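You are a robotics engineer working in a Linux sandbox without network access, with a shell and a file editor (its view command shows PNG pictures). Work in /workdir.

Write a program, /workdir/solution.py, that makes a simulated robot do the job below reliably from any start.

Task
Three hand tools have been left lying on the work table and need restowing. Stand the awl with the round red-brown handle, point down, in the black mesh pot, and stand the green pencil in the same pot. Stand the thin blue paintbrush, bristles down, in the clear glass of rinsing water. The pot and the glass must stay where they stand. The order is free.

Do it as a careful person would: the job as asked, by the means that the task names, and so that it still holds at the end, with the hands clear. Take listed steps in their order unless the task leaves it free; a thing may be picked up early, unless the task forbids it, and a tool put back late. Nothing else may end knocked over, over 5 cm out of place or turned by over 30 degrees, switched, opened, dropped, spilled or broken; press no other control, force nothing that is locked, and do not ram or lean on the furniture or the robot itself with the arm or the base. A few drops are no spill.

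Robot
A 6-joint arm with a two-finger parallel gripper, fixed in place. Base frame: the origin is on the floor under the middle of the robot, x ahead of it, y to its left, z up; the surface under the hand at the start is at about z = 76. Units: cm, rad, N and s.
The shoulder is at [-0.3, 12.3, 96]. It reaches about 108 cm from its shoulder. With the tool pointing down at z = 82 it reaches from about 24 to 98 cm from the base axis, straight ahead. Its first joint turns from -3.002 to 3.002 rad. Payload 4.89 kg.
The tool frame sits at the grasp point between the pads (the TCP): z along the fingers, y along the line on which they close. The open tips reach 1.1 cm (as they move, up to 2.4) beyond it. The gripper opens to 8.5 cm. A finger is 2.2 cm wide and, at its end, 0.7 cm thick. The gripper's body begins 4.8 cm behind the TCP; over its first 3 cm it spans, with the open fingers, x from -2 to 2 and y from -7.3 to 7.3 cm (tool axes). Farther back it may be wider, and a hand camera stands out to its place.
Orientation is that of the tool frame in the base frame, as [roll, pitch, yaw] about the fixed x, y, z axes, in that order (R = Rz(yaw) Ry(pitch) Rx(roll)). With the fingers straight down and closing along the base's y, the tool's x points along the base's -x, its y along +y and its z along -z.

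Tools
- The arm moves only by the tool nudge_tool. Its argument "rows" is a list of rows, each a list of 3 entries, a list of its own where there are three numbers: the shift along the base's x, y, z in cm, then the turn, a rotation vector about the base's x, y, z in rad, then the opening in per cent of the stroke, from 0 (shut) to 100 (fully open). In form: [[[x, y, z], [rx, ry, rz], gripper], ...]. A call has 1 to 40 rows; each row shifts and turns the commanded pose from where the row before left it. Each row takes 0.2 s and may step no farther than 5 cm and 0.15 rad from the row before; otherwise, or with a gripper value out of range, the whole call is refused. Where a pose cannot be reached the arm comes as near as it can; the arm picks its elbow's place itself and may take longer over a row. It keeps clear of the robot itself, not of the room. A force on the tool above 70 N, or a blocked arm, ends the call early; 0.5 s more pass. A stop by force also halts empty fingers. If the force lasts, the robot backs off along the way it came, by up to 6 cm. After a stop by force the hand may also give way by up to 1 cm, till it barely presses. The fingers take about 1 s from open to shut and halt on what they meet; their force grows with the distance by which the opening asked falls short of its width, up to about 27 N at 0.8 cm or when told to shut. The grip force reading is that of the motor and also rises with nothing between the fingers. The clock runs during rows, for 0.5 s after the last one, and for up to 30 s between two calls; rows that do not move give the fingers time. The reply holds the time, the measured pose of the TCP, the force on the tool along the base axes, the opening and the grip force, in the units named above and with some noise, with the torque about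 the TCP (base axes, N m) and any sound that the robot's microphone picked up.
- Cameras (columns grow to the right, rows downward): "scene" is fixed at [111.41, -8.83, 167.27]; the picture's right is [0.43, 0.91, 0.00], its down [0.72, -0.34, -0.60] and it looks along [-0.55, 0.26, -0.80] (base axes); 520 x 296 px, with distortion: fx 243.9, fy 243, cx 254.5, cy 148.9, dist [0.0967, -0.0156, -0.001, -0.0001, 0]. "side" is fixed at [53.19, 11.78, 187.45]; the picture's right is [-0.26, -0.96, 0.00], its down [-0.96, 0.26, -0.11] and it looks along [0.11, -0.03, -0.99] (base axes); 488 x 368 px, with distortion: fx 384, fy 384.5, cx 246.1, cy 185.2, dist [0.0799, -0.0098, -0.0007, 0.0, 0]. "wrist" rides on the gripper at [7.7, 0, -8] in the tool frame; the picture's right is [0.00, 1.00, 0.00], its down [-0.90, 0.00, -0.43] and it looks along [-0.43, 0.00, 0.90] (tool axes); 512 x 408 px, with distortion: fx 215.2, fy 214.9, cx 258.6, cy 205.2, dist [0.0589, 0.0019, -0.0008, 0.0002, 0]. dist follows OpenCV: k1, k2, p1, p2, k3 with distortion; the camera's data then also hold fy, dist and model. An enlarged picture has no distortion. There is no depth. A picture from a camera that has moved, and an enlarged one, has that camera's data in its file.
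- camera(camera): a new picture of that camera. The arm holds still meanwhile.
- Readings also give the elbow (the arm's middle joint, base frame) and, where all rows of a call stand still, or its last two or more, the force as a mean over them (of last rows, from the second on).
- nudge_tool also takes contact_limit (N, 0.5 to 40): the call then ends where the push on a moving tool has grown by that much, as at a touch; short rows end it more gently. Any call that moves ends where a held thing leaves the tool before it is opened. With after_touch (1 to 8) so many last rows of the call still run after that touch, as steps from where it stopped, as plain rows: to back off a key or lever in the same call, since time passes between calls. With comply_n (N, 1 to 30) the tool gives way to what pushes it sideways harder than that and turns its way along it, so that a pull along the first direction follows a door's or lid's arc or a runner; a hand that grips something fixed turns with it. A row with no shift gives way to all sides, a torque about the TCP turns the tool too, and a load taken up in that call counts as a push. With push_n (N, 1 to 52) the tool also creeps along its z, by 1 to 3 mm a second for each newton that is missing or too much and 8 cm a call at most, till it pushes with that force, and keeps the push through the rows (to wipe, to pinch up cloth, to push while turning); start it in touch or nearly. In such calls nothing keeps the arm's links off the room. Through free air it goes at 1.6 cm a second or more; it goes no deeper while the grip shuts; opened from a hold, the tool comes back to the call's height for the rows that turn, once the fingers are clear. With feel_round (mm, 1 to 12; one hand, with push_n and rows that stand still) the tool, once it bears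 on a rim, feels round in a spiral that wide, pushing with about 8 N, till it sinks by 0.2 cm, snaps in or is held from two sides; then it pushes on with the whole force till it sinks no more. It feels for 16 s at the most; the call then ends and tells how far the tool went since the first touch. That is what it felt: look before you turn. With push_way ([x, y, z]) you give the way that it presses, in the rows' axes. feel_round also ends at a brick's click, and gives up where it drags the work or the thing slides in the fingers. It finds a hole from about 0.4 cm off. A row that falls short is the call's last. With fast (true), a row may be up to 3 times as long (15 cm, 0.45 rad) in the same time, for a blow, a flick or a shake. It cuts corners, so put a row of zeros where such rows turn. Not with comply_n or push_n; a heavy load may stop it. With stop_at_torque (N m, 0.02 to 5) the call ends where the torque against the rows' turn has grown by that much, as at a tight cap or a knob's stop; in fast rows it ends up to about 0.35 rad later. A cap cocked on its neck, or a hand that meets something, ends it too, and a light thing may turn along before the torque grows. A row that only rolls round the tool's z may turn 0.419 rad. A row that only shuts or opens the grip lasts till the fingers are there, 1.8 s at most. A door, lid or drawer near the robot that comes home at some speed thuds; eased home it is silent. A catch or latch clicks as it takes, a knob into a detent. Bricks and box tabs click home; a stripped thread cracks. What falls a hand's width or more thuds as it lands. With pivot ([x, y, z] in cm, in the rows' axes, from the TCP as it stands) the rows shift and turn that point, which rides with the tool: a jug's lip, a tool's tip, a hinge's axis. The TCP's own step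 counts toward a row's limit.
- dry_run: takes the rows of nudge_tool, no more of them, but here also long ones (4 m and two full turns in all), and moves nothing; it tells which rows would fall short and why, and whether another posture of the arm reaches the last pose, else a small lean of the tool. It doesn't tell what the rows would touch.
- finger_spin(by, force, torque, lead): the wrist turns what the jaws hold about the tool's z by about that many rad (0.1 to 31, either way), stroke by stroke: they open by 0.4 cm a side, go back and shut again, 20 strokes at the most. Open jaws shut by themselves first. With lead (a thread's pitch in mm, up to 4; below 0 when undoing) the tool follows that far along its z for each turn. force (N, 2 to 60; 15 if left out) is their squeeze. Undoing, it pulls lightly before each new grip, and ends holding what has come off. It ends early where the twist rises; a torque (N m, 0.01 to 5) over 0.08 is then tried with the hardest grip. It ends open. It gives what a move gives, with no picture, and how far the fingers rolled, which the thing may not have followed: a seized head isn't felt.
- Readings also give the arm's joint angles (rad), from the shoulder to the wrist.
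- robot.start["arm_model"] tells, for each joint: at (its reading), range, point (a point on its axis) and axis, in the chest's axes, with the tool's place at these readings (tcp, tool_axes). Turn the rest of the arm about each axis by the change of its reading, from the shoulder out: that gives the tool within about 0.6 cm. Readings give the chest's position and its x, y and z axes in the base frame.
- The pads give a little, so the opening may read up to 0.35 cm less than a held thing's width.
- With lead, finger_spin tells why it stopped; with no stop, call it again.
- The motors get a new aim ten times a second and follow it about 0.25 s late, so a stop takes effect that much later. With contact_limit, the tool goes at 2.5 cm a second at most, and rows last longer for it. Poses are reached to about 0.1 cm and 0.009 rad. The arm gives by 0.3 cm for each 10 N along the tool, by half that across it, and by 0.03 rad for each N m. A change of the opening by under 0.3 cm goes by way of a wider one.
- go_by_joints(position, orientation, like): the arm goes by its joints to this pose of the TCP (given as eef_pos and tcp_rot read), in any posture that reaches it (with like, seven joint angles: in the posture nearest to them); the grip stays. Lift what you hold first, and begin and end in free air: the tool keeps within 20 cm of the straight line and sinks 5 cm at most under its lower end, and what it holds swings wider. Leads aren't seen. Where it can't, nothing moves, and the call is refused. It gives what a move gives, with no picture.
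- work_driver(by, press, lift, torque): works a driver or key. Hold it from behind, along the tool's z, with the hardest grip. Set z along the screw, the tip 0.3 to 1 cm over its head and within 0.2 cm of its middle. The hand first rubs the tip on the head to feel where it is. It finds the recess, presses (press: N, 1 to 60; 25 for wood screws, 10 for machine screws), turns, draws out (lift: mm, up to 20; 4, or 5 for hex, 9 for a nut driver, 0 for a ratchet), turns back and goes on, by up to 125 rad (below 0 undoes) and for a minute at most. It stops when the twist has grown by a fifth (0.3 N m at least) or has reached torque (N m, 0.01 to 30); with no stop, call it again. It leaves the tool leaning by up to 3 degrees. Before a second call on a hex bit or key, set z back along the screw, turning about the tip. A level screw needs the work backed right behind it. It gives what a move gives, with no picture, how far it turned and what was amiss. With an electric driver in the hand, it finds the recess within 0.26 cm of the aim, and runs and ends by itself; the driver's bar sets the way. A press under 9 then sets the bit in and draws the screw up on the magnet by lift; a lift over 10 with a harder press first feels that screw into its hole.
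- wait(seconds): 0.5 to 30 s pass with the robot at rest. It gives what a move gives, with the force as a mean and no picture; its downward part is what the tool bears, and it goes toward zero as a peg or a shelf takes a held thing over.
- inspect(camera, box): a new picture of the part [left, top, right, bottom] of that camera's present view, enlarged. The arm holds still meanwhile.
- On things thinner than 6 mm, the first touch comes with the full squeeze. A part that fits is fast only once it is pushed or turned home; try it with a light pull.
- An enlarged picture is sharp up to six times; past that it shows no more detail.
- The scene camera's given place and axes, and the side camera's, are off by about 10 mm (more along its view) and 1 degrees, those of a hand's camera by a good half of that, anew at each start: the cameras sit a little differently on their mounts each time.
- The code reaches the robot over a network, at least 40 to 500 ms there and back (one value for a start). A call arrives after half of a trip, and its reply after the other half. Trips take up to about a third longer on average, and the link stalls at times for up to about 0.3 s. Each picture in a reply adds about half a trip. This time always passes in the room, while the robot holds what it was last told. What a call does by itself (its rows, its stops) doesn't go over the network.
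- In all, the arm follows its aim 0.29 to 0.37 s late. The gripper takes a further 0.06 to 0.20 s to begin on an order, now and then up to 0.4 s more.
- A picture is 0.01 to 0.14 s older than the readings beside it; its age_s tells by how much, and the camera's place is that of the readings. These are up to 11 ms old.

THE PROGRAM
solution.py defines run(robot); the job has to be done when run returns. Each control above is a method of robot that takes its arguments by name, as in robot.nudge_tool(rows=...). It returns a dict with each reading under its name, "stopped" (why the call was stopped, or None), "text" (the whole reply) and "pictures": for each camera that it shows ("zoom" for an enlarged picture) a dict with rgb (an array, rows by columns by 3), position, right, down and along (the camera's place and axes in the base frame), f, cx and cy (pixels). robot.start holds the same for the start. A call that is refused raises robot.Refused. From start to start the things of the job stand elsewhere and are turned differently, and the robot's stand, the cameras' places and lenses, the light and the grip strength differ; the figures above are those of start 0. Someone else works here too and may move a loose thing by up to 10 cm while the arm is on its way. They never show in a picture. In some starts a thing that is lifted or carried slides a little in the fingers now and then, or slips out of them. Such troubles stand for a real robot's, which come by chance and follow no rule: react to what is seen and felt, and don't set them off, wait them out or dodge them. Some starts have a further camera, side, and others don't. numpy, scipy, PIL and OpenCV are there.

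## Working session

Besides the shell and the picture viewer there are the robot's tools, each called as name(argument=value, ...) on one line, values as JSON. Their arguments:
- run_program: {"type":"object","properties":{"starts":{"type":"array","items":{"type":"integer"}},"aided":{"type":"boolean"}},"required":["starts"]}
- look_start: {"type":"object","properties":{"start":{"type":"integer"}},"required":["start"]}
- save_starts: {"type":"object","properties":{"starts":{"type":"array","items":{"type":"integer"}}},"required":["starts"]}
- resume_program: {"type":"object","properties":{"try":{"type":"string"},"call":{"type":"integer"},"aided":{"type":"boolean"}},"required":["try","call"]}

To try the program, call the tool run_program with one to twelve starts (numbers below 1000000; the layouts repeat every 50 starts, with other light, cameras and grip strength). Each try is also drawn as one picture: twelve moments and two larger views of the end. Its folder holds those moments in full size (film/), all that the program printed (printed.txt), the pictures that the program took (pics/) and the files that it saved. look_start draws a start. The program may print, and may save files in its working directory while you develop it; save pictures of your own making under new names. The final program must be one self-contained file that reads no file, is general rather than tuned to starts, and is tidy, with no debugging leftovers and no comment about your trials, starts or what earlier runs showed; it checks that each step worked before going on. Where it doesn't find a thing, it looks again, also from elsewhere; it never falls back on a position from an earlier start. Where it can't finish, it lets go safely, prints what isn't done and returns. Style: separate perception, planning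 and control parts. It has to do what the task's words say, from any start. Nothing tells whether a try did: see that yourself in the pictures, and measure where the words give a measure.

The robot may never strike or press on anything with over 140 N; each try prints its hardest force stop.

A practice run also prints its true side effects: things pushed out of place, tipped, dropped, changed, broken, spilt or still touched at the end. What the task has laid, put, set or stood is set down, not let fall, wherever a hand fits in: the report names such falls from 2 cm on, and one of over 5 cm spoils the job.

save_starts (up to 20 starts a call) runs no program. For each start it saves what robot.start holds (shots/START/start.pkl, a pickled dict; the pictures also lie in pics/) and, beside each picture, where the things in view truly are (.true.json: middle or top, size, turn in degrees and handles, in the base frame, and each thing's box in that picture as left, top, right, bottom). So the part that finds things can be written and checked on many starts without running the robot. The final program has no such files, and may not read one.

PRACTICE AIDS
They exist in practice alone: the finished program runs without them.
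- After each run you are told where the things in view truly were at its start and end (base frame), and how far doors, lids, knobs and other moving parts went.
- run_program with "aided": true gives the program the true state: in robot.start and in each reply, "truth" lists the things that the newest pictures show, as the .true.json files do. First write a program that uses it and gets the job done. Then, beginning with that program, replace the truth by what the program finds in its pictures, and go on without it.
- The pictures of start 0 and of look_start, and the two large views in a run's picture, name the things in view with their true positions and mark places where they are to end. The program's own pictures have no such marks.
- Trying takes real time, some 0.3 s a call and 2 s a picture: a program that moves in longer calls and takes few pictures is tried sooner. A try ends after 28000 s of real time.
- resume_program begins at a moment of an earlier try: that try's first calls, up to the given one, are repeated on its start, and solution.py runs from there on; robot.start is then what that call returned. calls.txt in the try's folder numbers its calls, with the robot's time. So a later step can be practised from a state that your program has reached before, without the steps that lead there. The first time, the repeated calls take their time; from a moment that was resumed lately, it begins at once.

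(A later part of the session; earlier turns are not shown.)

```bash
cd /workdir; ls; ls dev; wc -l dev/p*.py; cat dev/p0_head.py dev/p1a_view.py
```

```text
dev
dev_bak1
pics
runs
shots
solution.py
start0
base.py
bench.py
build.sh
caltest.py
cmp.py
colstat.py
drawrod.py
ed.py
heldtest.py
lib.py
m1.png
m2.png
mont.py
mounts.pkl
moved.py
o0.txt
o1.txt
o2.txt
o3.txt
p0_head.py
p1a_view.py
p1b_vessel.py
p1c_tools.py
p2_plan.py
p3_ctrl.py
p4_job.py
plantest.py
show.py
showi.py
standtest.py
strips.py
summ.py
t_aided.py
t_dry.py
t_log.py
t_slip.py
t_slip2.py
tile.py
tooltest.py
tooltest2.py
tr.sh
vestest.py
x1.py
x2.py
x3.py
x4.py
  214 dev/p0_head.py
  196 dev/p1a_view.py
   80 dev/p1b_vessel.py
  180 dev/p1c_tools.py
  343 dev/p2_plan.py
   91 dev/p3_ctrl.py
  375 dev/p4_job.py
   49 dev/plantest.py
 1528 total
"""Stand the pencil and the awl in the mesh pot, and the paintbrush in the rinsing glass.

Lengths are in cm and angles in rad, in the robot's base frame unless a name says otherwise.
Parts: things and geometry, perception, planning, control, and the job that ties them together.
"""
from dataclasses import dataclass, field, replace
from itertools import combinations, product, takewhile

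import cv2
import numpy as np
from scipy import ndimage
from scipy.optimize import least_squares
from scipy.spatial.transform import Rotation

# ======================================================================================
# Things and geometry
# ======================================================================================

UP = np.array([0.0, 0.0, 1.0])
NOMINAL_TABLE = 76.0
MAT = 0.27   # height over the table of the cutting mat and the cards on it


@dataclass(frozen=True)
class VesselKind:
    name: str
    radius: float         # outside, at the rim
    bore: float           # inside, at the rim
    floor_radius: float   # inside, at the floor
    floor: float          # height of the inner floor
    rim: float            # height of the rim's middle
    height: float


@dataclass(frozen=True)
class Paint:
    channel: int          # the colour that outweighs the other two
    excess: tuple         # by how much (log ratio) where it begins to count, and where it counts fully
    span: tuple           # stations between which the tool has it
    dark: float = 5.0     # pixel value under which a tint means little


@dataclass(frozen=True)
class ToolKind:
    """A station is a distance from the tip, the end that goes down."""
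    name: str
    vessel: VesselKind
    paint: Paint
    outline: tuple        # (station, radius) pairs
    rest: tuple           # heights of the two ends of its axis when it lies
    grips: tuple          # stations at which it may be held, best first
    openings: tuple       # finger gaps for reaching round it, best first
    finger_height: float  # of the finger tips over the table when they shut
    either_end: bool = False

    @property
    def length(self):
        return self.outline[-1][0]

    def radius(self, station):
        return np.interp(station, *zip(*self.outline))


POT = VesselKind("mesh pot", 4.0, 3.65, 3.6, 0.45, 9.62, 9.8)
GLASS = VesselKind("glass", 3.95, 3.65, 3.1, 1.1, 9.15, 9.2)
PENCIL = ToolKind(
    "pencil", POT, Paint(1, (0.05, 0.4), (1.7, 15.5)), ((0, 0.38), (17.2, 0.38)),
    rest=(0.37, 0.37), grips=(13.3, 14.2, 12.8), openings=(3.0, 1.9), finger_height=0.06, either_end=True)
BRUSH = ToolKind(
    "paintbrush", GLASS, Paint(2, (0.02, 0.28), (5.9, 22.5)),
    ((0, 0.15), (2, 0.42), (6, 0.38), (9, 0.47), (13, 0.42), (22.5, 0.17)),
    rest=(0.47, 0.47), grips=(12.0, 13.2, 11.4, 15.0, 17.5), openings=(3.0, 1.9), finger_height=0.06)
AWL = ToolKind(
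    "awl", POT, Paint(0, (0.14, 0.48), (11.0, 16.7), dark=20.0),
    ((0, 0.05), (2, 0.17), (8.7, 0.22), (8.9, 0.55), (10.9, 0.65), (12.5, 1.2), (14.6, 1.7),
     (16.0, 1.4), (16.7, 0.6)),
    rest=(0.2, 2.0), grips=(14.2,), openings=(5.4, 4.6), finger_height=0.75)
TOOLS = (PENCIL, BRUSH, AWL)


def unit(v):
    return v / np.linalg.norm(v, axis=-1, keepdims=True)


def level(v):
    return v * (1, 1, 0)


def distance(a, b):
    return np.linalg.norm(a - b, axis=-1)


def heading(azimuth):
    return np.array([np.cos(azimuth), np.sin(azimuth), 0.0])


def ramp(value, low, high):
    return np.clip((value - low) / (high - low), 0, 1)


def turn(rotvec):
    return Rotation.from_rotvec(rotvec).as_matrix()


def rotvec(matrix):
    return Rotation.from_matrix(matrix).as_rotvec()


@dataclass
class Pose:
    pos: np.ndarray
    rot: np.ndarray

    def apply(self, points):
        return np.asarray(points) @ self.rot.T + self.pos

    def inverse(self):
        return Pose(-self.rot.T @ self.pos, self.rot.T)

    def shifted(self, shift):
        return Pose(self.pos + shift, self.rot)

    def is_near(self, other, shift, angle):
        return distance(self.pos, other.pos) < shift and np.trace(self.rot @ other.rot.T) > 1 + 2 * np.cos(angle)


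def hand_axes(azimuth, tilt=0.0):
    """Tool axes with the camera toward the azimuth and the fingers tilted from plumb that way."""
    z = np.sin(tilt) * heading(azimuth) - np.cos(tilt) * UP
    x = np.cos(tilt) * heading(azimuth) + np.sin(tilt) * UP
    return np.column_stack([x, np.cross(z, x), z])


@dataclass
class Rod:
    """Where a tool is: its tip, and the unit vector from there to its other end."""
    kind: ToolKind
    tip: np.ndarray
    axis: np.ndarray

    def at(self, station):
        return self.tip + np.multiply.outer(station, self.axis)

    @property
    def middle(self):
        return self.at(self.kind.length / 2)

    def reversed(self):
        return Rod(self.kind, self.at(self.kind.length), -self.axis)

    def shifted(self, shift):
        return Rod(self.kind, self.tip + shift, self.axis)

    def swung(self, station, angle):
        axis = turn(angle * UP) @ self.axis
        return Rod(self.kind, self.at(station) - station * axis, axis)

    def moved(self, pose):
        return Rod(self.kind, pose.apply(self.tip), pose.rot @ self.axis)

    def spheres(self):
        stations = np.linspace(0, self.kind.length, 24)
        return np.column_stack([self.at(stations), self.kind.radius(stations)])


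@dataclass
class Edge:
    """The table's near edge."""
    normal: np.ndarray   # onto the table
    offset: float

    def inland(self, point):
        return point @ self.normal - self.offset


@dataclass
class World:
    """What is known of the table: vessels by their foot's middle, and tools.

    A tool that was stood in its vessel stays an obstacle there till it is seen to be elsewhere.
    """
    table: float = NOMINAL_TABLE
    edge: Edge = None
    vessels: dict = field(default_factory=dict)
    lying: dict = field(default_factory=dict)
    standing: dict = field(default_factory=dict)


STROKE = 8.5
PAD_HALF_WIDTH = 1.1
HAND_CAMERA = np.array([7.7, 0.0, -8.0])


def finger_reach(width):
    """How far the finger tips stand beyond the TCP at this opening."""
    return np.interp(width, (0.0, 3.0, 5.1, 7.0, STROKE), (2.4, 2.35, 2.1, 1.65, 1.1))


def hand_spheres(width):
    """The hand as spheres (x, y, z, radius) in the tool frame: finger ends, and the rest."""
    pad, end = width / 2 + 0.35, finger_reach(width) - 0.45
    fingers = [(x, side * pad, z, 0.55) for side in (-1, 1) for x in (-0.65, 0.65)
               for z in (end, end - 1.2, end - 2.4)]
    body = [(0, side * y, z, r) for side in (-1, 1) for y, z, r in
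            ((pad + 0.9, end - 3.8, 1.5), (pad / 2 + 3.2, -3.6, 1.6), (5.0, -6.0, 1.9), (2.0, -6.0, 2.2))]
    body += [(0, 0, z, 4.6) for z in (-10, -13.5, -17, -20.5, -24, -27)]
    body += [(8.4, 0, -9.4, 2.8), (5.5, 0, -11.5, 2.0)]
    return np.array(fingers), np.array(body)


class Setback(Exception):
    """A step did not work; the job recovers and tries again."""


# ======================================================================================
# Perception: pictures and the hand camera's mount
# ======================================================================================

@dataclass
class Patch:
    """A level rectangle of the room, as a raster with x along its columns and y along its rows."""
    low: np.ndarray
    high: np.ndarray
    step: float

    @staticmethod
    def about(point, reach, step):
        return Patch(point[:2] - reach, point[:2] + reach, step)

    def points(self, height):
        x, y = np.meshgrid(*(np.arange(a, b, self.step, dtype=np.float32) for a, b in zip(self.low, self.high)))
        return np.dstack([x, y, np.full_like(x, height)])

    def place(self, cells, height):
        xy = self.low + self.step * np.asarray(cells, float)
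        return np.concatenate([xy, np.full(xy.shape[:-1] + (1,), height)], axis=-1)


class View:
    """One picture of the hand camera. The mount is its true place relative to the reported one."""

    def __init__(self, picture, hand, width, mount):
        self.rgb = np.asarray(picture["rgb"], np.float32)
        axes = np.column_stack([picture["right"], picture["down"], picture["along"]])
        self.reported = Pose(np.asarray(picture["position"], float), Rotation.from_matrix(axes).as_matrix())
        self.focal = np.array([picture["f"], picture.get("fy", picture["f"])])
        self.centre = np.array([picture["cx"], picture["cy"]])
        self.distortion = np.asarray(picture.get("dist", np.zeros(5)), float)
        self.hand, self.width = hand, width
        self.tone, self._painted = np.log(self.rgb + 5), {}
        self.set_mount(mount)

    def set_mount(self, mount):
        self.camera = self.camera_with(mount)
        self.free = self._free_of_hand()

    def camera_with(self, mount):
        return Pose(self.reported.apply(mount[:3]), self.reported.rot @ turn(mount[3:]))

    def _free_of_hand(self):
        """1 where the picture shows the room, 0 where the fingers may be in the way."""
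        free = np.ones(self.rgb.shape[:2], np.uint8)
        inner, end = self.width / 2 - 0.1, finger_reach(self.width) + 0.2
        for side in (-1, 1):
            pad = [(x, y, z) for x in (-1.3, 1.3) for y in (inner, inner + 1.7) for z in (end, end - 4.2)]
            link = [(x, y, z) for x in (-2.2, 2.2) for y, z in
                    ((inner, end - 3.6), (inner + 3.6, end - 3.4), (7.5, -5.5), (min(inner, 1.0), -5.5))]
            palm = [(x, y, z) for x in (-3.0, 3.0) for y in (0, 7.5) for z in (-4.7, -6.0)]
            for part in (pad, link, palm):
                corners = self.project(self.hand.apply(np.array(part) * (1, side, 1)), limit=False)
                cv2.fillConvexPoly(free, cv2.convexHull(corners.astype(np.int32)), 0)
        return free.astype(np.float32)

    def project(self, points, limit=True):
        """Pixels of the points; those far outside the view are sent off the picture."""
        local = (points - self.camera.pos) @ self.camera.rot
        depth = np.maximum(local[..., 2], 0.5)
        x, y = local[..., 0] / depth, local[..., 1] / depth
        square = np.minimum(x * x + y * y, 3.0)
        k1, k2, p1, p2, k3 = self.distortion
        radial = 1 + square * (k1 + square * (k2 + square * k3))
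        pixels = np.stack([x * radial + 2 * p1 * x * y + p2 * (square + 2 * x * x),
                           y * radial + 2 * p2 * x * y + p1 * (square + 2 * y * y)], axis=-1)
        pixels = pixels * self.focal + self.centre
        if limit:
            pixels[(square >= 3.0) | (local[..., 2] < 0.5)] = -100
        return pixels.astype(np.float32)

    @staticmethod
    def read(image, pixels):
        """The image at these pixels (an array of rows by columns by 2), 0 outside it."""
        return cv2.remap(image, pixels, None, cv2.INTER_LINEAR)

    def level_picture(self, patch, height, image):
        """The image as it would lie on the patch at this height, and where that is valid."""
        points = patch.points(height)
        pixels = self.project(points)
        rays = points - self.camera.pos
        steep = -rays[..., 2] > 0.45 * np.linalg.norm(rays, axis=-1)
        return self.read(image, pixels), (self.read(self.free, pixels) > 0.99) & steep

    def shade(self):
        """Brightness on a scale on which contrast does not depend on the light."""
        return np.log(self.rgb.mean(axis=2) + 12)

    def painted(self, paint):
        """How much each pixel has this colour: none at 0, plainly from 1 on."""
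        if paint not in self._painted:
            tone = np.log(self.rgb + paint.dark)
            excess = tone[..., paint.channel] - np.delete(tone, paint.channel, axis=2).max(axis=2)
            low, high = paint.excess
            self._painted[paint] = np.clip((blur(excess, 0.6) - low) / (high - low), -0.3, 2.0)
        return self._painted[paint]


def blur(image, sigma):
    return cv2.GaussianBlur(image, (0, 0), sigma)


def gradient(image):
    """As complex numbers: along the columns, and along the rows."""
    return cv2.Sobel(image, cv2.CV_32F, 1, 0) + 1j * cv2.Sobel(image, cv2.CV_32F, 0, 1)


def match_patterns(views, patch, height, reach):
    """Spots of the level surface seen in two views: (view, view, place by one, place by the other)."""
    half, search = 12, int(reach / patch.step) + 1
    flat = []
    for view in views:
        image, valid = view.level_picture(patch, height, view.rgb.mean(axis=2))
        valid = cv2.erode(valid.astype(np.uint8), np.ones((2 * half + 7,) * 2, np.uint8),
                          borderValue=0, borderType=cv2.BORDER_CONSTANT)
        detail = blur(image, 0.9) - blur(image, 5)
        corners = cv2.goodFeaturesToTrack(np.clip(detail, -25, 25), 260, 0.02, 12, mask=valid, blockSize=9)
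        flat.append((detail, valid, [] if corners is None else corners[:, 0].astype(int)))
    matches = []
    for a, b in combinations(range(len(views)), 2):
        for x, y in flat[a][2]:
            span = half + search
            window = flat[b][0][max(y - span, 0):y + span + 1, max(x - span, 0):x + span + 1]
            if not flat[b][1][y, x] or window.shape != (2 * span + 1,) * 2:
                continue
            fit = cv2.matchTemplate(window, flat[a][0][y - half:y + half + 1, x - half:x + half + 1],
                                    cv2.TM_CCOEFF_NORMED)
            _, best, _, (u, v) = cv2.minMaxLoc(fit)
            if best < 0.7 or not (0 < u < 2 * search and 0 < v < 2 * search):
                continue
            shift = np.array([u, v]) - search + [parabola_peak(fit[v, u - 1:u + 2]), parabola_peak(fit[v - 1:v + 2, u])]
            fit[max(v - 3, 0):v + 4, max(u - 3, 0):u + 4] = 0
            if fit.max() < best - 0.08:
                matches.append((a, b, patch.place((x, y), height), patch.place(shift + (x, y), height)))
    return matches


def parabola_peak(three):
    return 0.5 * (three[0] - three[2]) / min(three[0] - 2 * three[1] + three[2], -1e-9)


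def calibrate(views, patch, table):
    """Find the camera's mount and the height of the work surface that make the views agree.

    Returns them with the number of spots that agree.
    """
    state, agreed = np.r_[np.zeros(6), table], 0
    prior, spread = state.copy(), np.array([1, 1, 1, 0.02, 0.02, 0.02, 1.5])
    for reach, scale in ((3.6, 0.5), (1.2, 0.15), (0.7, 0.08)):
        matches = match_patterns(views, patch, state[6], reach)
        if len(matches) < 15:
            break
        index = np.array([match[:2] for match in matches])
        rays = np.array([[(place - views[i].camera.pos) @ views[i].camera.rot
                          for i, place in zip(match[:2], match[2:])] for match in matches])

        def places(guess):
            cameras = [view.camera_with(guess[:6]) for view in views]
            origin = np.array([camera.pos for camera in cameras])[index]
            way = np.einsum("mkij,mkj->mki", np.array([camera.rot for camera in cameras])[index], rays)
            return origin + way * ((guess[6] - origin[..., 2]) / way[..., 2])[..., None]

        def misfit(guess):
            return np.r_[np.diff(places(guess)[..., :2], axis=1).ravel(), 0.3 * scale * (guess - prior) / spread]

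        state = least_squares(misfit, state, loss="cauchy", f_scale=scale, x_scale=spread).x
        seen = places(state)
        agreed = np.sum(distance(seen[:, 0], seen[:, 1]) < 0.15)
        for view in views:
            view.set_mount(state[:6])
    return state[:6], state[6], agreed


def find_edge(views, patch, table, outside, inside):
    """The plainest straight line at the table's height that parts a point from the things on the table."""
    total, cover = 0, 1
    for view in views:
        image, valid = view.level_picture(patch, table, view.shade())
        slope, valid = gradient(blur(image, 1.0)), ndimage.binary_erosion(valid, iterations=3)
        total, cover = total + valid * slope / (np.abs(slope) + 0.5), cover + valid
    slope, points = (total / cover).ravel(), patch.points(table).reshape(-1, 3)
    best, edge = -1, None
    for azimuth in np.radians(np.arange(360)):
        normal = heading(azimuth)
        span = int(((inside - outside) @ normal).min())
        if span > 0:
            bins = np.clip((points - outside) @ normal, 0, span + 1).astype(int)
            strength = np.abs(np.bincount(bins, (slope * np.exp(-1j * azimuth)).real, span + 2))[1:span + 1]
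            if strength.max() > best:
                best, edge = strength.max(), Edge(normal, outside @ normal + strength.argmax() + 1.5)
    return edge
```

```bash
cd /workdir; cat dev/p2_plan.py
```

```text
# ======================================================================================
# Planning
# ======================================================================================

CRUISE = 12.0   # height over the table at which things are carried


def placed(spheres, pose):
    return np.column_stack([pose.apply(spheres[:, :3]), spheres[:, 3]])


def sphere_gap(some, others):
    return (distance(some[:, None, :3], others[:, :3]) - some[:, None, 3] - others[:, 3]).min()


def vessel_gap(spheres, kind, foot):
    out = distance(spheres[:, :2], foot[:2]) - kind.radius
    over = spheres[:, 2] - foot[2] - kind.height
    signed = np.hypot(np.maximum(out, 0), np.maximum(over, 0)) + np.minimum(np.maximum(out, over), 0)
    return (signed - spheres[:, 3]).min()


class Kinematics:
    """Closed-form kinematics of the arm in its starting posture (elbow up, wrist outward)."""

    def __init__(self, start):
        model = start["arm_model"]
        point = np.array(model["point"]) + start["chest position"]
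        tcp = np.array(model["tcp"]) + start["chest position"]
        across = np.array(model["axis"][1])

        def in_plane(v):
            return np.linalg.norm(v - (v @ across) * across)

        self.base = point[0]
        self.offset = (point[5] - point[0]) @ across
        self.upper, self.fore = in_plane(point[3] - point[1]), in_plane(point[4] - point[3])
        self.wrist = abs((point[6] - point[5]) @ model["axis"][5])
        self.hand = abs((tcp - point[5]) @ model["axis"][6])
        self.low, self.high = np.delete(np.array(model["range"]), 2, axis=0).T
        self.low[2], self.low[4], self.high[4] = 0.2, 0.4, np.pi - 0.4   # off the singular postures
        self.low[1] = -0.62                                              # the wrist off the robot's stand

    @staticmethod
    def _plane(base_angle):
        out = heading(base_angle)
        return np.array([-out[1], out[0], 0.0]), lambda a: np.sin(a) * out + np.cos(a) * UP

    def joints(self, pose):
        """Joint angles that give the pose, or None where there are none within the limits."""
        x, _, z = pose.rot.T
        centre = pose.pos - self.hand * z - self.base
        radius = np.hypot(*centre[:2])
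        if radius < self.offset + 8:
            return None
        base = np.arctan2(centre[1], centre[0]) - np.arcsin(self.offset / radius)
        across, along = self._plane(base)
        link = np.arctan2(z @ heading(base), z[2]) % (2 * np.pi) - np.pi / 2
        target = centre - self.wrist * along(link)
        out, up = target @ heading(base), target[2]
        cosine = (out ** 2 + up ** 2 - self.upper ** 2 - self.fore ** 2) / (2 * self.upper * self.fore)
        if abs(cosine) > 1:
            return None
        elbow = np.arccos(cosine)
        shoulder = np.arctan2(out, up) - np.arctan2(self.fore * np.sin(elbow), self.upper + self.fore * cosine)
        roll = np.arctan2(pose.rot[:, 1] @ along(link), -x @ along(link))
        q = np.array([base, shoulder, elbow, shoulder + elbow - link + np.pi / 2,
                      np.arccos(np.clip(z @ across, -1, 1)), roll])
        elbow_at_mast = min(shoulder, 0) * np.sin(base) < -0.2   # it stands behind the arm, to the right
        return q if self.margin(q) > 0 and not elbow_at_mast else None

    def margin(self, q):
        return min((q - self.low).min(), (self.high - q).min())

    def axes(self, q):
        """Tool axes at these joint angles."""
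        across, along = self._plane(q[0])
        link = q[1] + q[2] - q[3] + np.pi / 2
        z = np.sin(q[4]) * along(link + np.pi / 2) + np.cos(q[4]) * across
        x = turn(z * q[5]) @ -along(link)
        return np.column_stack([x, np.cross(z, x), z])

    def spheres(self, q):
        """Forearm and wrist as spheres."""
        across, along = self._plane(q[0])
        link = along(q[1] + q[2] - q[3] + np.pi / 2)
        elbow = self.base + self.upper * along(q[1])
        first = elbow + self.fore * along(q[1] + q[2])
        second = first + self.offset * across
        points = [first + (elbow - first) * t for t in (0.15, 0.3, 0.45, 0.6)]
        points += [first + across * t for t in (-2, 3, 8)] + [second + link * t for t in (-2, 3, 8)]
        return np.column_stack([points, np.full(len(points), 5.2)])


@dataclass
class Grasp:
    pose: Pose      # where the fingers shut
    hover: Pose     # above it, clear of the vessels
    opening: float
    held: Rod       # the tool in the tool frame
    cost: float


@dataclass(frozen=True)
class Slot:
    """A way to stand a tool in its vessel."""
    azimuth: float  # toward which it will lean
    offset: float   # of its plane from the vessel's middle
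    roll: float     # of the hand about it
    slant: float    # from plumb as it goes in


@dataclass
class Stand:
    view: Pose      # the camera sees the tool and the whole vessel
    entry: Pose     # tip over the vessel's mouth
    inside: Pose    # tip under the rim
    down: Pose      # tip on the floor
    leaning: list   # from there till the shaft is nearly on the rim
    away: Pose      # fingers drawn back from the tool


def pinched(rod):
    """A tool that lies between the pads (tool frame), as it is once they have shut on it."""
    station = (np.array([0, 0, 1.8]) - rod.tip) @ rod.axis
    axis = unit(rod.axis * (1, 0, 1))
    return Rod(rod.kind, rod.at(station) * (1, 0, 1) - station * axis, axis)


class Planner:
    def __init__(self, kinematics, world):
        self.arm, self.world = kinematics, world
        self.shunned = []   # poses that led to a setback

    def gap(self, spheres, ignore=None):
        """Least distance from the spheres to the vessels and to the tools that stand in them."""
        gaps = [vessel_gap(spheres, kind, foot) for kind, foot in self.world.vessels.items() if kind is not ignore]
        gaps += [sphere_gap(spheres, rod.spheres()) for rod in self.world.standing.values()]
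        return min(gaps, default=np.inf)

    def clearance(self, pose, width, q=None):
        """Room round the hand and the arm at a pose; minus infinity if it is out of reach."""
        q = self.arm.joints(pose) if q is None else q
        if q is None:
            return -np.inf
        fingers, body = hand_spheres(width)
        bulk = np.vstack([placed(body, pose), self.arm.spheres(q)])
        over_table = (bulk[:, 2] - bulk[:, 3]).min() - self.world.table
        return min(self.gap(np.vstack([bulk, placed(fingers, pose)])), over_table + 1.0)

    def load_height(self, pose, width, held):
        """Of the lowest point of the hand and what it holds, over the table."""
        spheres = np.vstack(hand_spheres(width) + (() if held is None else (held.spheres(),)))
        return (pose.apply(spheres[:, :3])[:, 2] - spheres[:, 3]).min() - self.world.table

    def free_room(self, pose, width, held, q=None):
        """Clearance on a free move: for the held tool too, and over the small things on the table."""
        round_load = np.inf if held is None else self.gap(held.moved(pose).spheres())
        return min(self.clearance(pose, width, q), round_load, self.load_height(pose, width, held) - CRUISE + 3.5)

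    def strain(self, pose, q_now):
        """Cost of a pose: far from the present joint angles, near their limits, or tried in vain."""
        q = self.arm.joints(pose)
        if q is None:
            return np.inf
        return (0.15 * np.abs(q - q_now).sum() + 6 * max(0.0, 0.3 - self.arm.margin(q))
                + 1.5 * sum(pose.is_near(other, 4, 0.25) for other in self.shunned))

    # ---- free moves

    def route(self, start, q_start, goal, width, held):
        """Poses from start to goal, arched as high as is needed to clear everything."""
        q_goal = self.arm.joints(goal)
        if q_goal is None:
            raise Setback("the goal of a move is out of reach")
        count = int(max(distance(goal.pos, start.pos) / 3, np.abs(q_goal - q_start).max() / 0.1)) + 1
        shares = np.linspace(0, 1, count + 1)[1:]
        axes = [self.arm.axes(q_start + (q_goal - q_start) * t) for t in shares]
        ends = ((start, self.free_room(start, width, held, q_start)), (goal, self.free_room(goal, width, held)))
        inward = unit(level(self.arm.base - (start.pos + goal.pos) / 2))
        arches = sorted(product((0, 3, 6, 10, 15, 21), (0, 5, 11, 18)), key=lambda arch: arch[0] + 2 * arch[1])

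        def is_clear(pose, growth):
            """The room that is asked for grows with the distance from a tight start or goal."""
            wanted = min(room - 0.1 + growth * distance(pose.pos, end.pos) for end, room in ends)
            return self.free_room(pose, width, held) >= min(wanted, 2.5)

        for growth, (rise, pull) in product((0.2, 0.0), arches):
            arch = rise * UP + pull * inward
            poses = [Pose(start.pos + (goal.pos - start.pos) * t + arch * min(1, 4 * t, 4 - 4 * t), rot)
                     for t, rot in zip(shares, axes)]
            if all(is_clear(pose, growth) for pose in poses):
                rolls = [q_start[5]] + [self.arm.joints(pose)[5] for pose in poses]
                if np.abs(np.diff(rolls)).max() < 1:
                    return poses[:-1] + [goal]
        raise Setback("there is no clear way for a move")

    def way_up(self, pose, width, held):
        """Poses straight up, as far as the arm reaches, till the hand and its load are over the rims."""
        rise = CRUISE + 1 - self.load_height(pose, width, held)
        poses = (pose.shifted(height * UP) for height in np.arange(2, rise + 2, 2))
        return list(takewhile(lambda up: self.arm.joints(up) is not None, poses))

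    # ---- looking

    @staticmethod
    def viewpoint(target, reach, azimuth, lean):
        """The hand pose that shows the target over the fingers, from so far off and off plumb."""
        rot = hand_axes(azimuth, lean)
        return Pose(target - rot @ (HAND_CAMERA + reach * np.array([-0.15, 0, 0.99])), rot)

    def survey(self, q_now, held, tour):
        """Viewpoints over the ground that the arm can reach; each tour has others."""
        poses = []
        for bearing, out, twist, lean in ((-22, 70, -30, 14), (-16, 86, 60, 0), (3, 80, 120, 14), (22, 80, 30, -8),
                                          (44, 62, -40, 8), (46, 46, -120, 16), (20, 50, -60, -6), (0, 58, 30, 18)):
            bearing = np.radians(bearing + (0, -14, 14)[tour % 3])
            target = level(self.arm.base) + out * heading(bearing) + self.world.table * UP
            pose = self.viewpoint(target, 45, bearing + np.pi + (-1) ** tour * np.radians(twist), np.radians(lean))
            nearer = (pose.shifted(-pull * heading(bearing)) for pull in range(0, 30, 3))
            poses += [p for p in nearer
                      if min(self.free_room(p.shifted(up * UP), STROKE, held) for up in (0, 3)) > 2][:1]
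        first = min(range(len(poses)), key=lambda i: np.abs(self.arm.joints(poses[i]) - q_now)[:3].sum())
        return poses[first:] + poses[:first]

    def side_view(self, target, reach, q_now, held, taken):
        """A viewpoint for the target that is apart from those taken, and shows no standing tool end-on."""
        bearing = np.arctan2(target[1] - self.arm.base[1], target[0] - self.arm.base[0])
        options = []
        for twist, lean in product(np.linspace(-2.8, 2.8, 9), (-0.35, -0.15, -0.55, -0.8)):
            pose = self.viewpoint(target, reach, bearing + np.pi + twist, lean)
            if self.free_room(pose, STROKE, held) > 3:
                camera = pose.apply(HAND_CAMERA)
                alike = sum(max(0.0, 0.5 - distance(camera, other.apply(HAND_CAMERA)) / reach) for other in taken)
                end_on = sum(ramp(unit(camera - rod.middle) @ rod.axis, 0.85, 0.97) for rod in self.world.standing.values())
                options.append((2 * abs(lean + 0.35) + 6 * alike + end_on + self.strain(pose, q_now), pose))
        if not options:
            raise Setback("there is no viewpoint within reach")
        return min(options, key=lambda option: option[0])[1]

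    # ---- picking up

    def grasp_pose(self, rod, station, tilt, roll, opening):
        """The hand leans along the lying tool, camera on the tip's side, pads low about it."""
        kind = rod.kind
        ahead = unit(level(-rod.axis))
        rot = turn(ahead * roll) @ hand_axes(np.arctan2(ahead[1], ahead[0]), tilt)
        x, _, z = rot.T
        grip = rod.at(station)
        lowest = self.world.table + kind.finger_height + abs(np.sin(roll)) * (opening / 2 + 0.7)
        depth = max(grip[2] - lowest, 0.2) / np.cos(roll)
        bite = min(depth / max(np.tan(tilt), 1e-3), 2 * PAD_HALF_WIDTH) - depth * np.tan(tilt)
        corner = grip - ahead * bite / 2 - depth * (turn(ahead * roll) @ UP)
        return Pose(corner + PAD_HALF_WIDTH * x - finger_reach(2 * kind.radius(station)) * z, rot)

    def grasp(self, lying, q_now):
        """The best way to pick up a lying tool."""
        kind = lying.kind
        others = [rod.spheres() for rod in self.world.lying.values() if rod.kind is not kind]
        rods = (lying, lying.reversed()) if kind.either_end else (lying,)
        rolls = (0, 8, -8, 16, -16) if kind.radius(kind.grips[0]) > 1 else (0,)
        best = None
        for tilt, roll, swing, (rank, station), (narrow, opening), rod in product(
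                (40, 48, 32, 22, 10, 0), rolls, (0, 9, -9), enumerate(kind.grips), enumerate(kind.openings), rods):
            cost = abs(tilt - 40) / 15 + abs(roll) / 8 + abs(swing) / 6 + 0.3 * rank + 0.6 * narrow
            if best is not None and cost > best.cost:
                continue
            rod = rod.swung(station, np.radians(swing))   # the shutting pads will turn it so
            pose = self.grasp_pose(rod, station, np.radians(tilt), np.radians(roll), opening)
            column = [pose.shifted(height * UP) for height in np.linspace(0, CRUISE, 6)]
            rooms = list(takewhile(np.isfinite, (self.clearance(p, opening) for p in column)))
            if len(rooms) < 3 or min(rooms) < 0.6:
                continue
            hover = column[len(rooms) - 1]
            beside = min((sphere_gap(placed(hand_spheres(opening)[0], pose), other) for other in others), default=1)
            cost += (1.5 * max(0.0, 2.5 - min(rooms)) + 4 * max(0.0, 0.6 - beside) + 0.4 * (len(column) - len(rooms))
                     + max(self.strain(pose, q_now), self.strain(hover, q_now)))
            if best is None or cost < best.cost:
                best = Grasp(pose, hover, opening, rod.moved(pose.inverse()), cost)
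        if best is None:
            raise Setback(f"the hand cannot get at the {kind.name}")
        return best

    # ---- standing up

    def stand(self, held, slot):
        """Hand poses that bring the held tool into the slot."""
        kind, vessel = held.kind, held.kind.vessel
        out, side = heading(slot.azimuth), heading(slot.azimuth + np.pi / 2)
        foot = self.world.vessels[vessel] + slot.offset * side
        mouth, depth = foot + vessel.height * UP, vessel.height - vessel.floor
        low = np.sqrt((vessel.floor_radius - kind.radius(0.5) - 0.8) ** 2 - slot.offset ** 2)
        high = np.sqrt((vessel.bore - 1.15 * kind.radius(1.15 * depth) - 0.45) ** 2 - slot.offset ** 2)
        on_floor, full_slant = foot + vessel.floor * UP - low * out, np.arctan2(low + high, depth)
        held_side = unit(np.array([0, 1, 0]) - held.axis[1] * held.axis)
        held_axes = np.column_stack([held.axis, held_side, np.cross(held.axis, held_side)])

        def hand(tip, slant):
            axis = np.cos(slant) * UP + np.sin(slant) * out
            across = turn(axis * slot.roll) @ side
            rot = np.column_stack([axis, across, np.cross(axis, across)]) @ held_axes.T
            return Pose(tip - rot @ held.tip, rot)

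        slant = min(slot.slant, full_slant)
        leaning = [hand(on_floor + 0.25 * UP, angle) for angle in np.linspace(slant, full_slant, 4)]
        view = hand(mouth + 5.5 * UP, max(slant, np.arccos(-held.axis[2]) - np.radians(40)))
        camera, sight = view.apply(HAND_CAMERA), view.rot[:, 2]
        view = view.shifted(mouth - camera - sight * (mouth[2] - camera[2]) / sight[2])
        return Stand(view, hand(mouth + 3 * UP, slant), hand(mouth - 2 * UP + 0.2 * level(on_floor - mouth), slant),
                     hand(on_floor, slant), leaning, leaning[-1].shifted(2 * UP - 5 * leaning[-1].rot[:, 2]))

    def slot_cost(self, held, width, slot, q_now):
        """How tight the way into the slot is for the hand and for the tool; infinite where there is none."""
        way = self.stand(held, slot)
        rooms = []
        for pose, spread in ((way.view, 0), (way.entry, 0), (way.down.shifted(-UP), 0),
                             (way.leaning[-1], 2), (way.away, 2), (way.away.shifted(3 * UP), 2)):
            rooms.append(self.clearance(pose, width + spread))
            if rooms[-1] < 0.3:
                return np.inf
        halfway = way.down.shifted((way.inside.pos - way.down.pos) / 2)
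        passing = min(self.gap(held.moved(pose).spheres(), ignore=held.kind.vessel)
                      for pose in (way.view, way.entry, way.inside, halfway, way.down, *way.leaning[1:]))
        return (1.5 * max(0.0, 1.6 - min(rooms)) + 5 * max(0.0, 0.9 - passing)
                + max(self.strain(pose, q_now) for pose in (way.view, way.down, way.leaning[-1], way.away)))

    def slot(self, held, width, q_now):
        """The best slot for the held tool: upright and square to the hand if there is room for that."""
        shared = any(kind.vessel is held.kind.vessel for kind in self.world.standing)
        best, least = None, np.inf
        for slant, roll in product(np.radians((10, 30)), np.radians((0, 25, -25, 55, -55))):
            awkward = 2 * slant + 1.5 * abs(roll)
            for azimuth, offset in product(np.radians(np.arange(0, 360, 15)), (-1.7, 1.7) if shared else (0.0,)):
                if awkward + 0.3 < least:
                    slot = Slot(azimuth, offset, roll, slant)
                    cost = awkward + self.slot_cost(held, width, slot, q_now)
                    if cost < least:
                        best, least = slot, cost
        if best is None:
            raise Setback(f"there is no way into the {held.kind.vessel.name}")
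        return best
```

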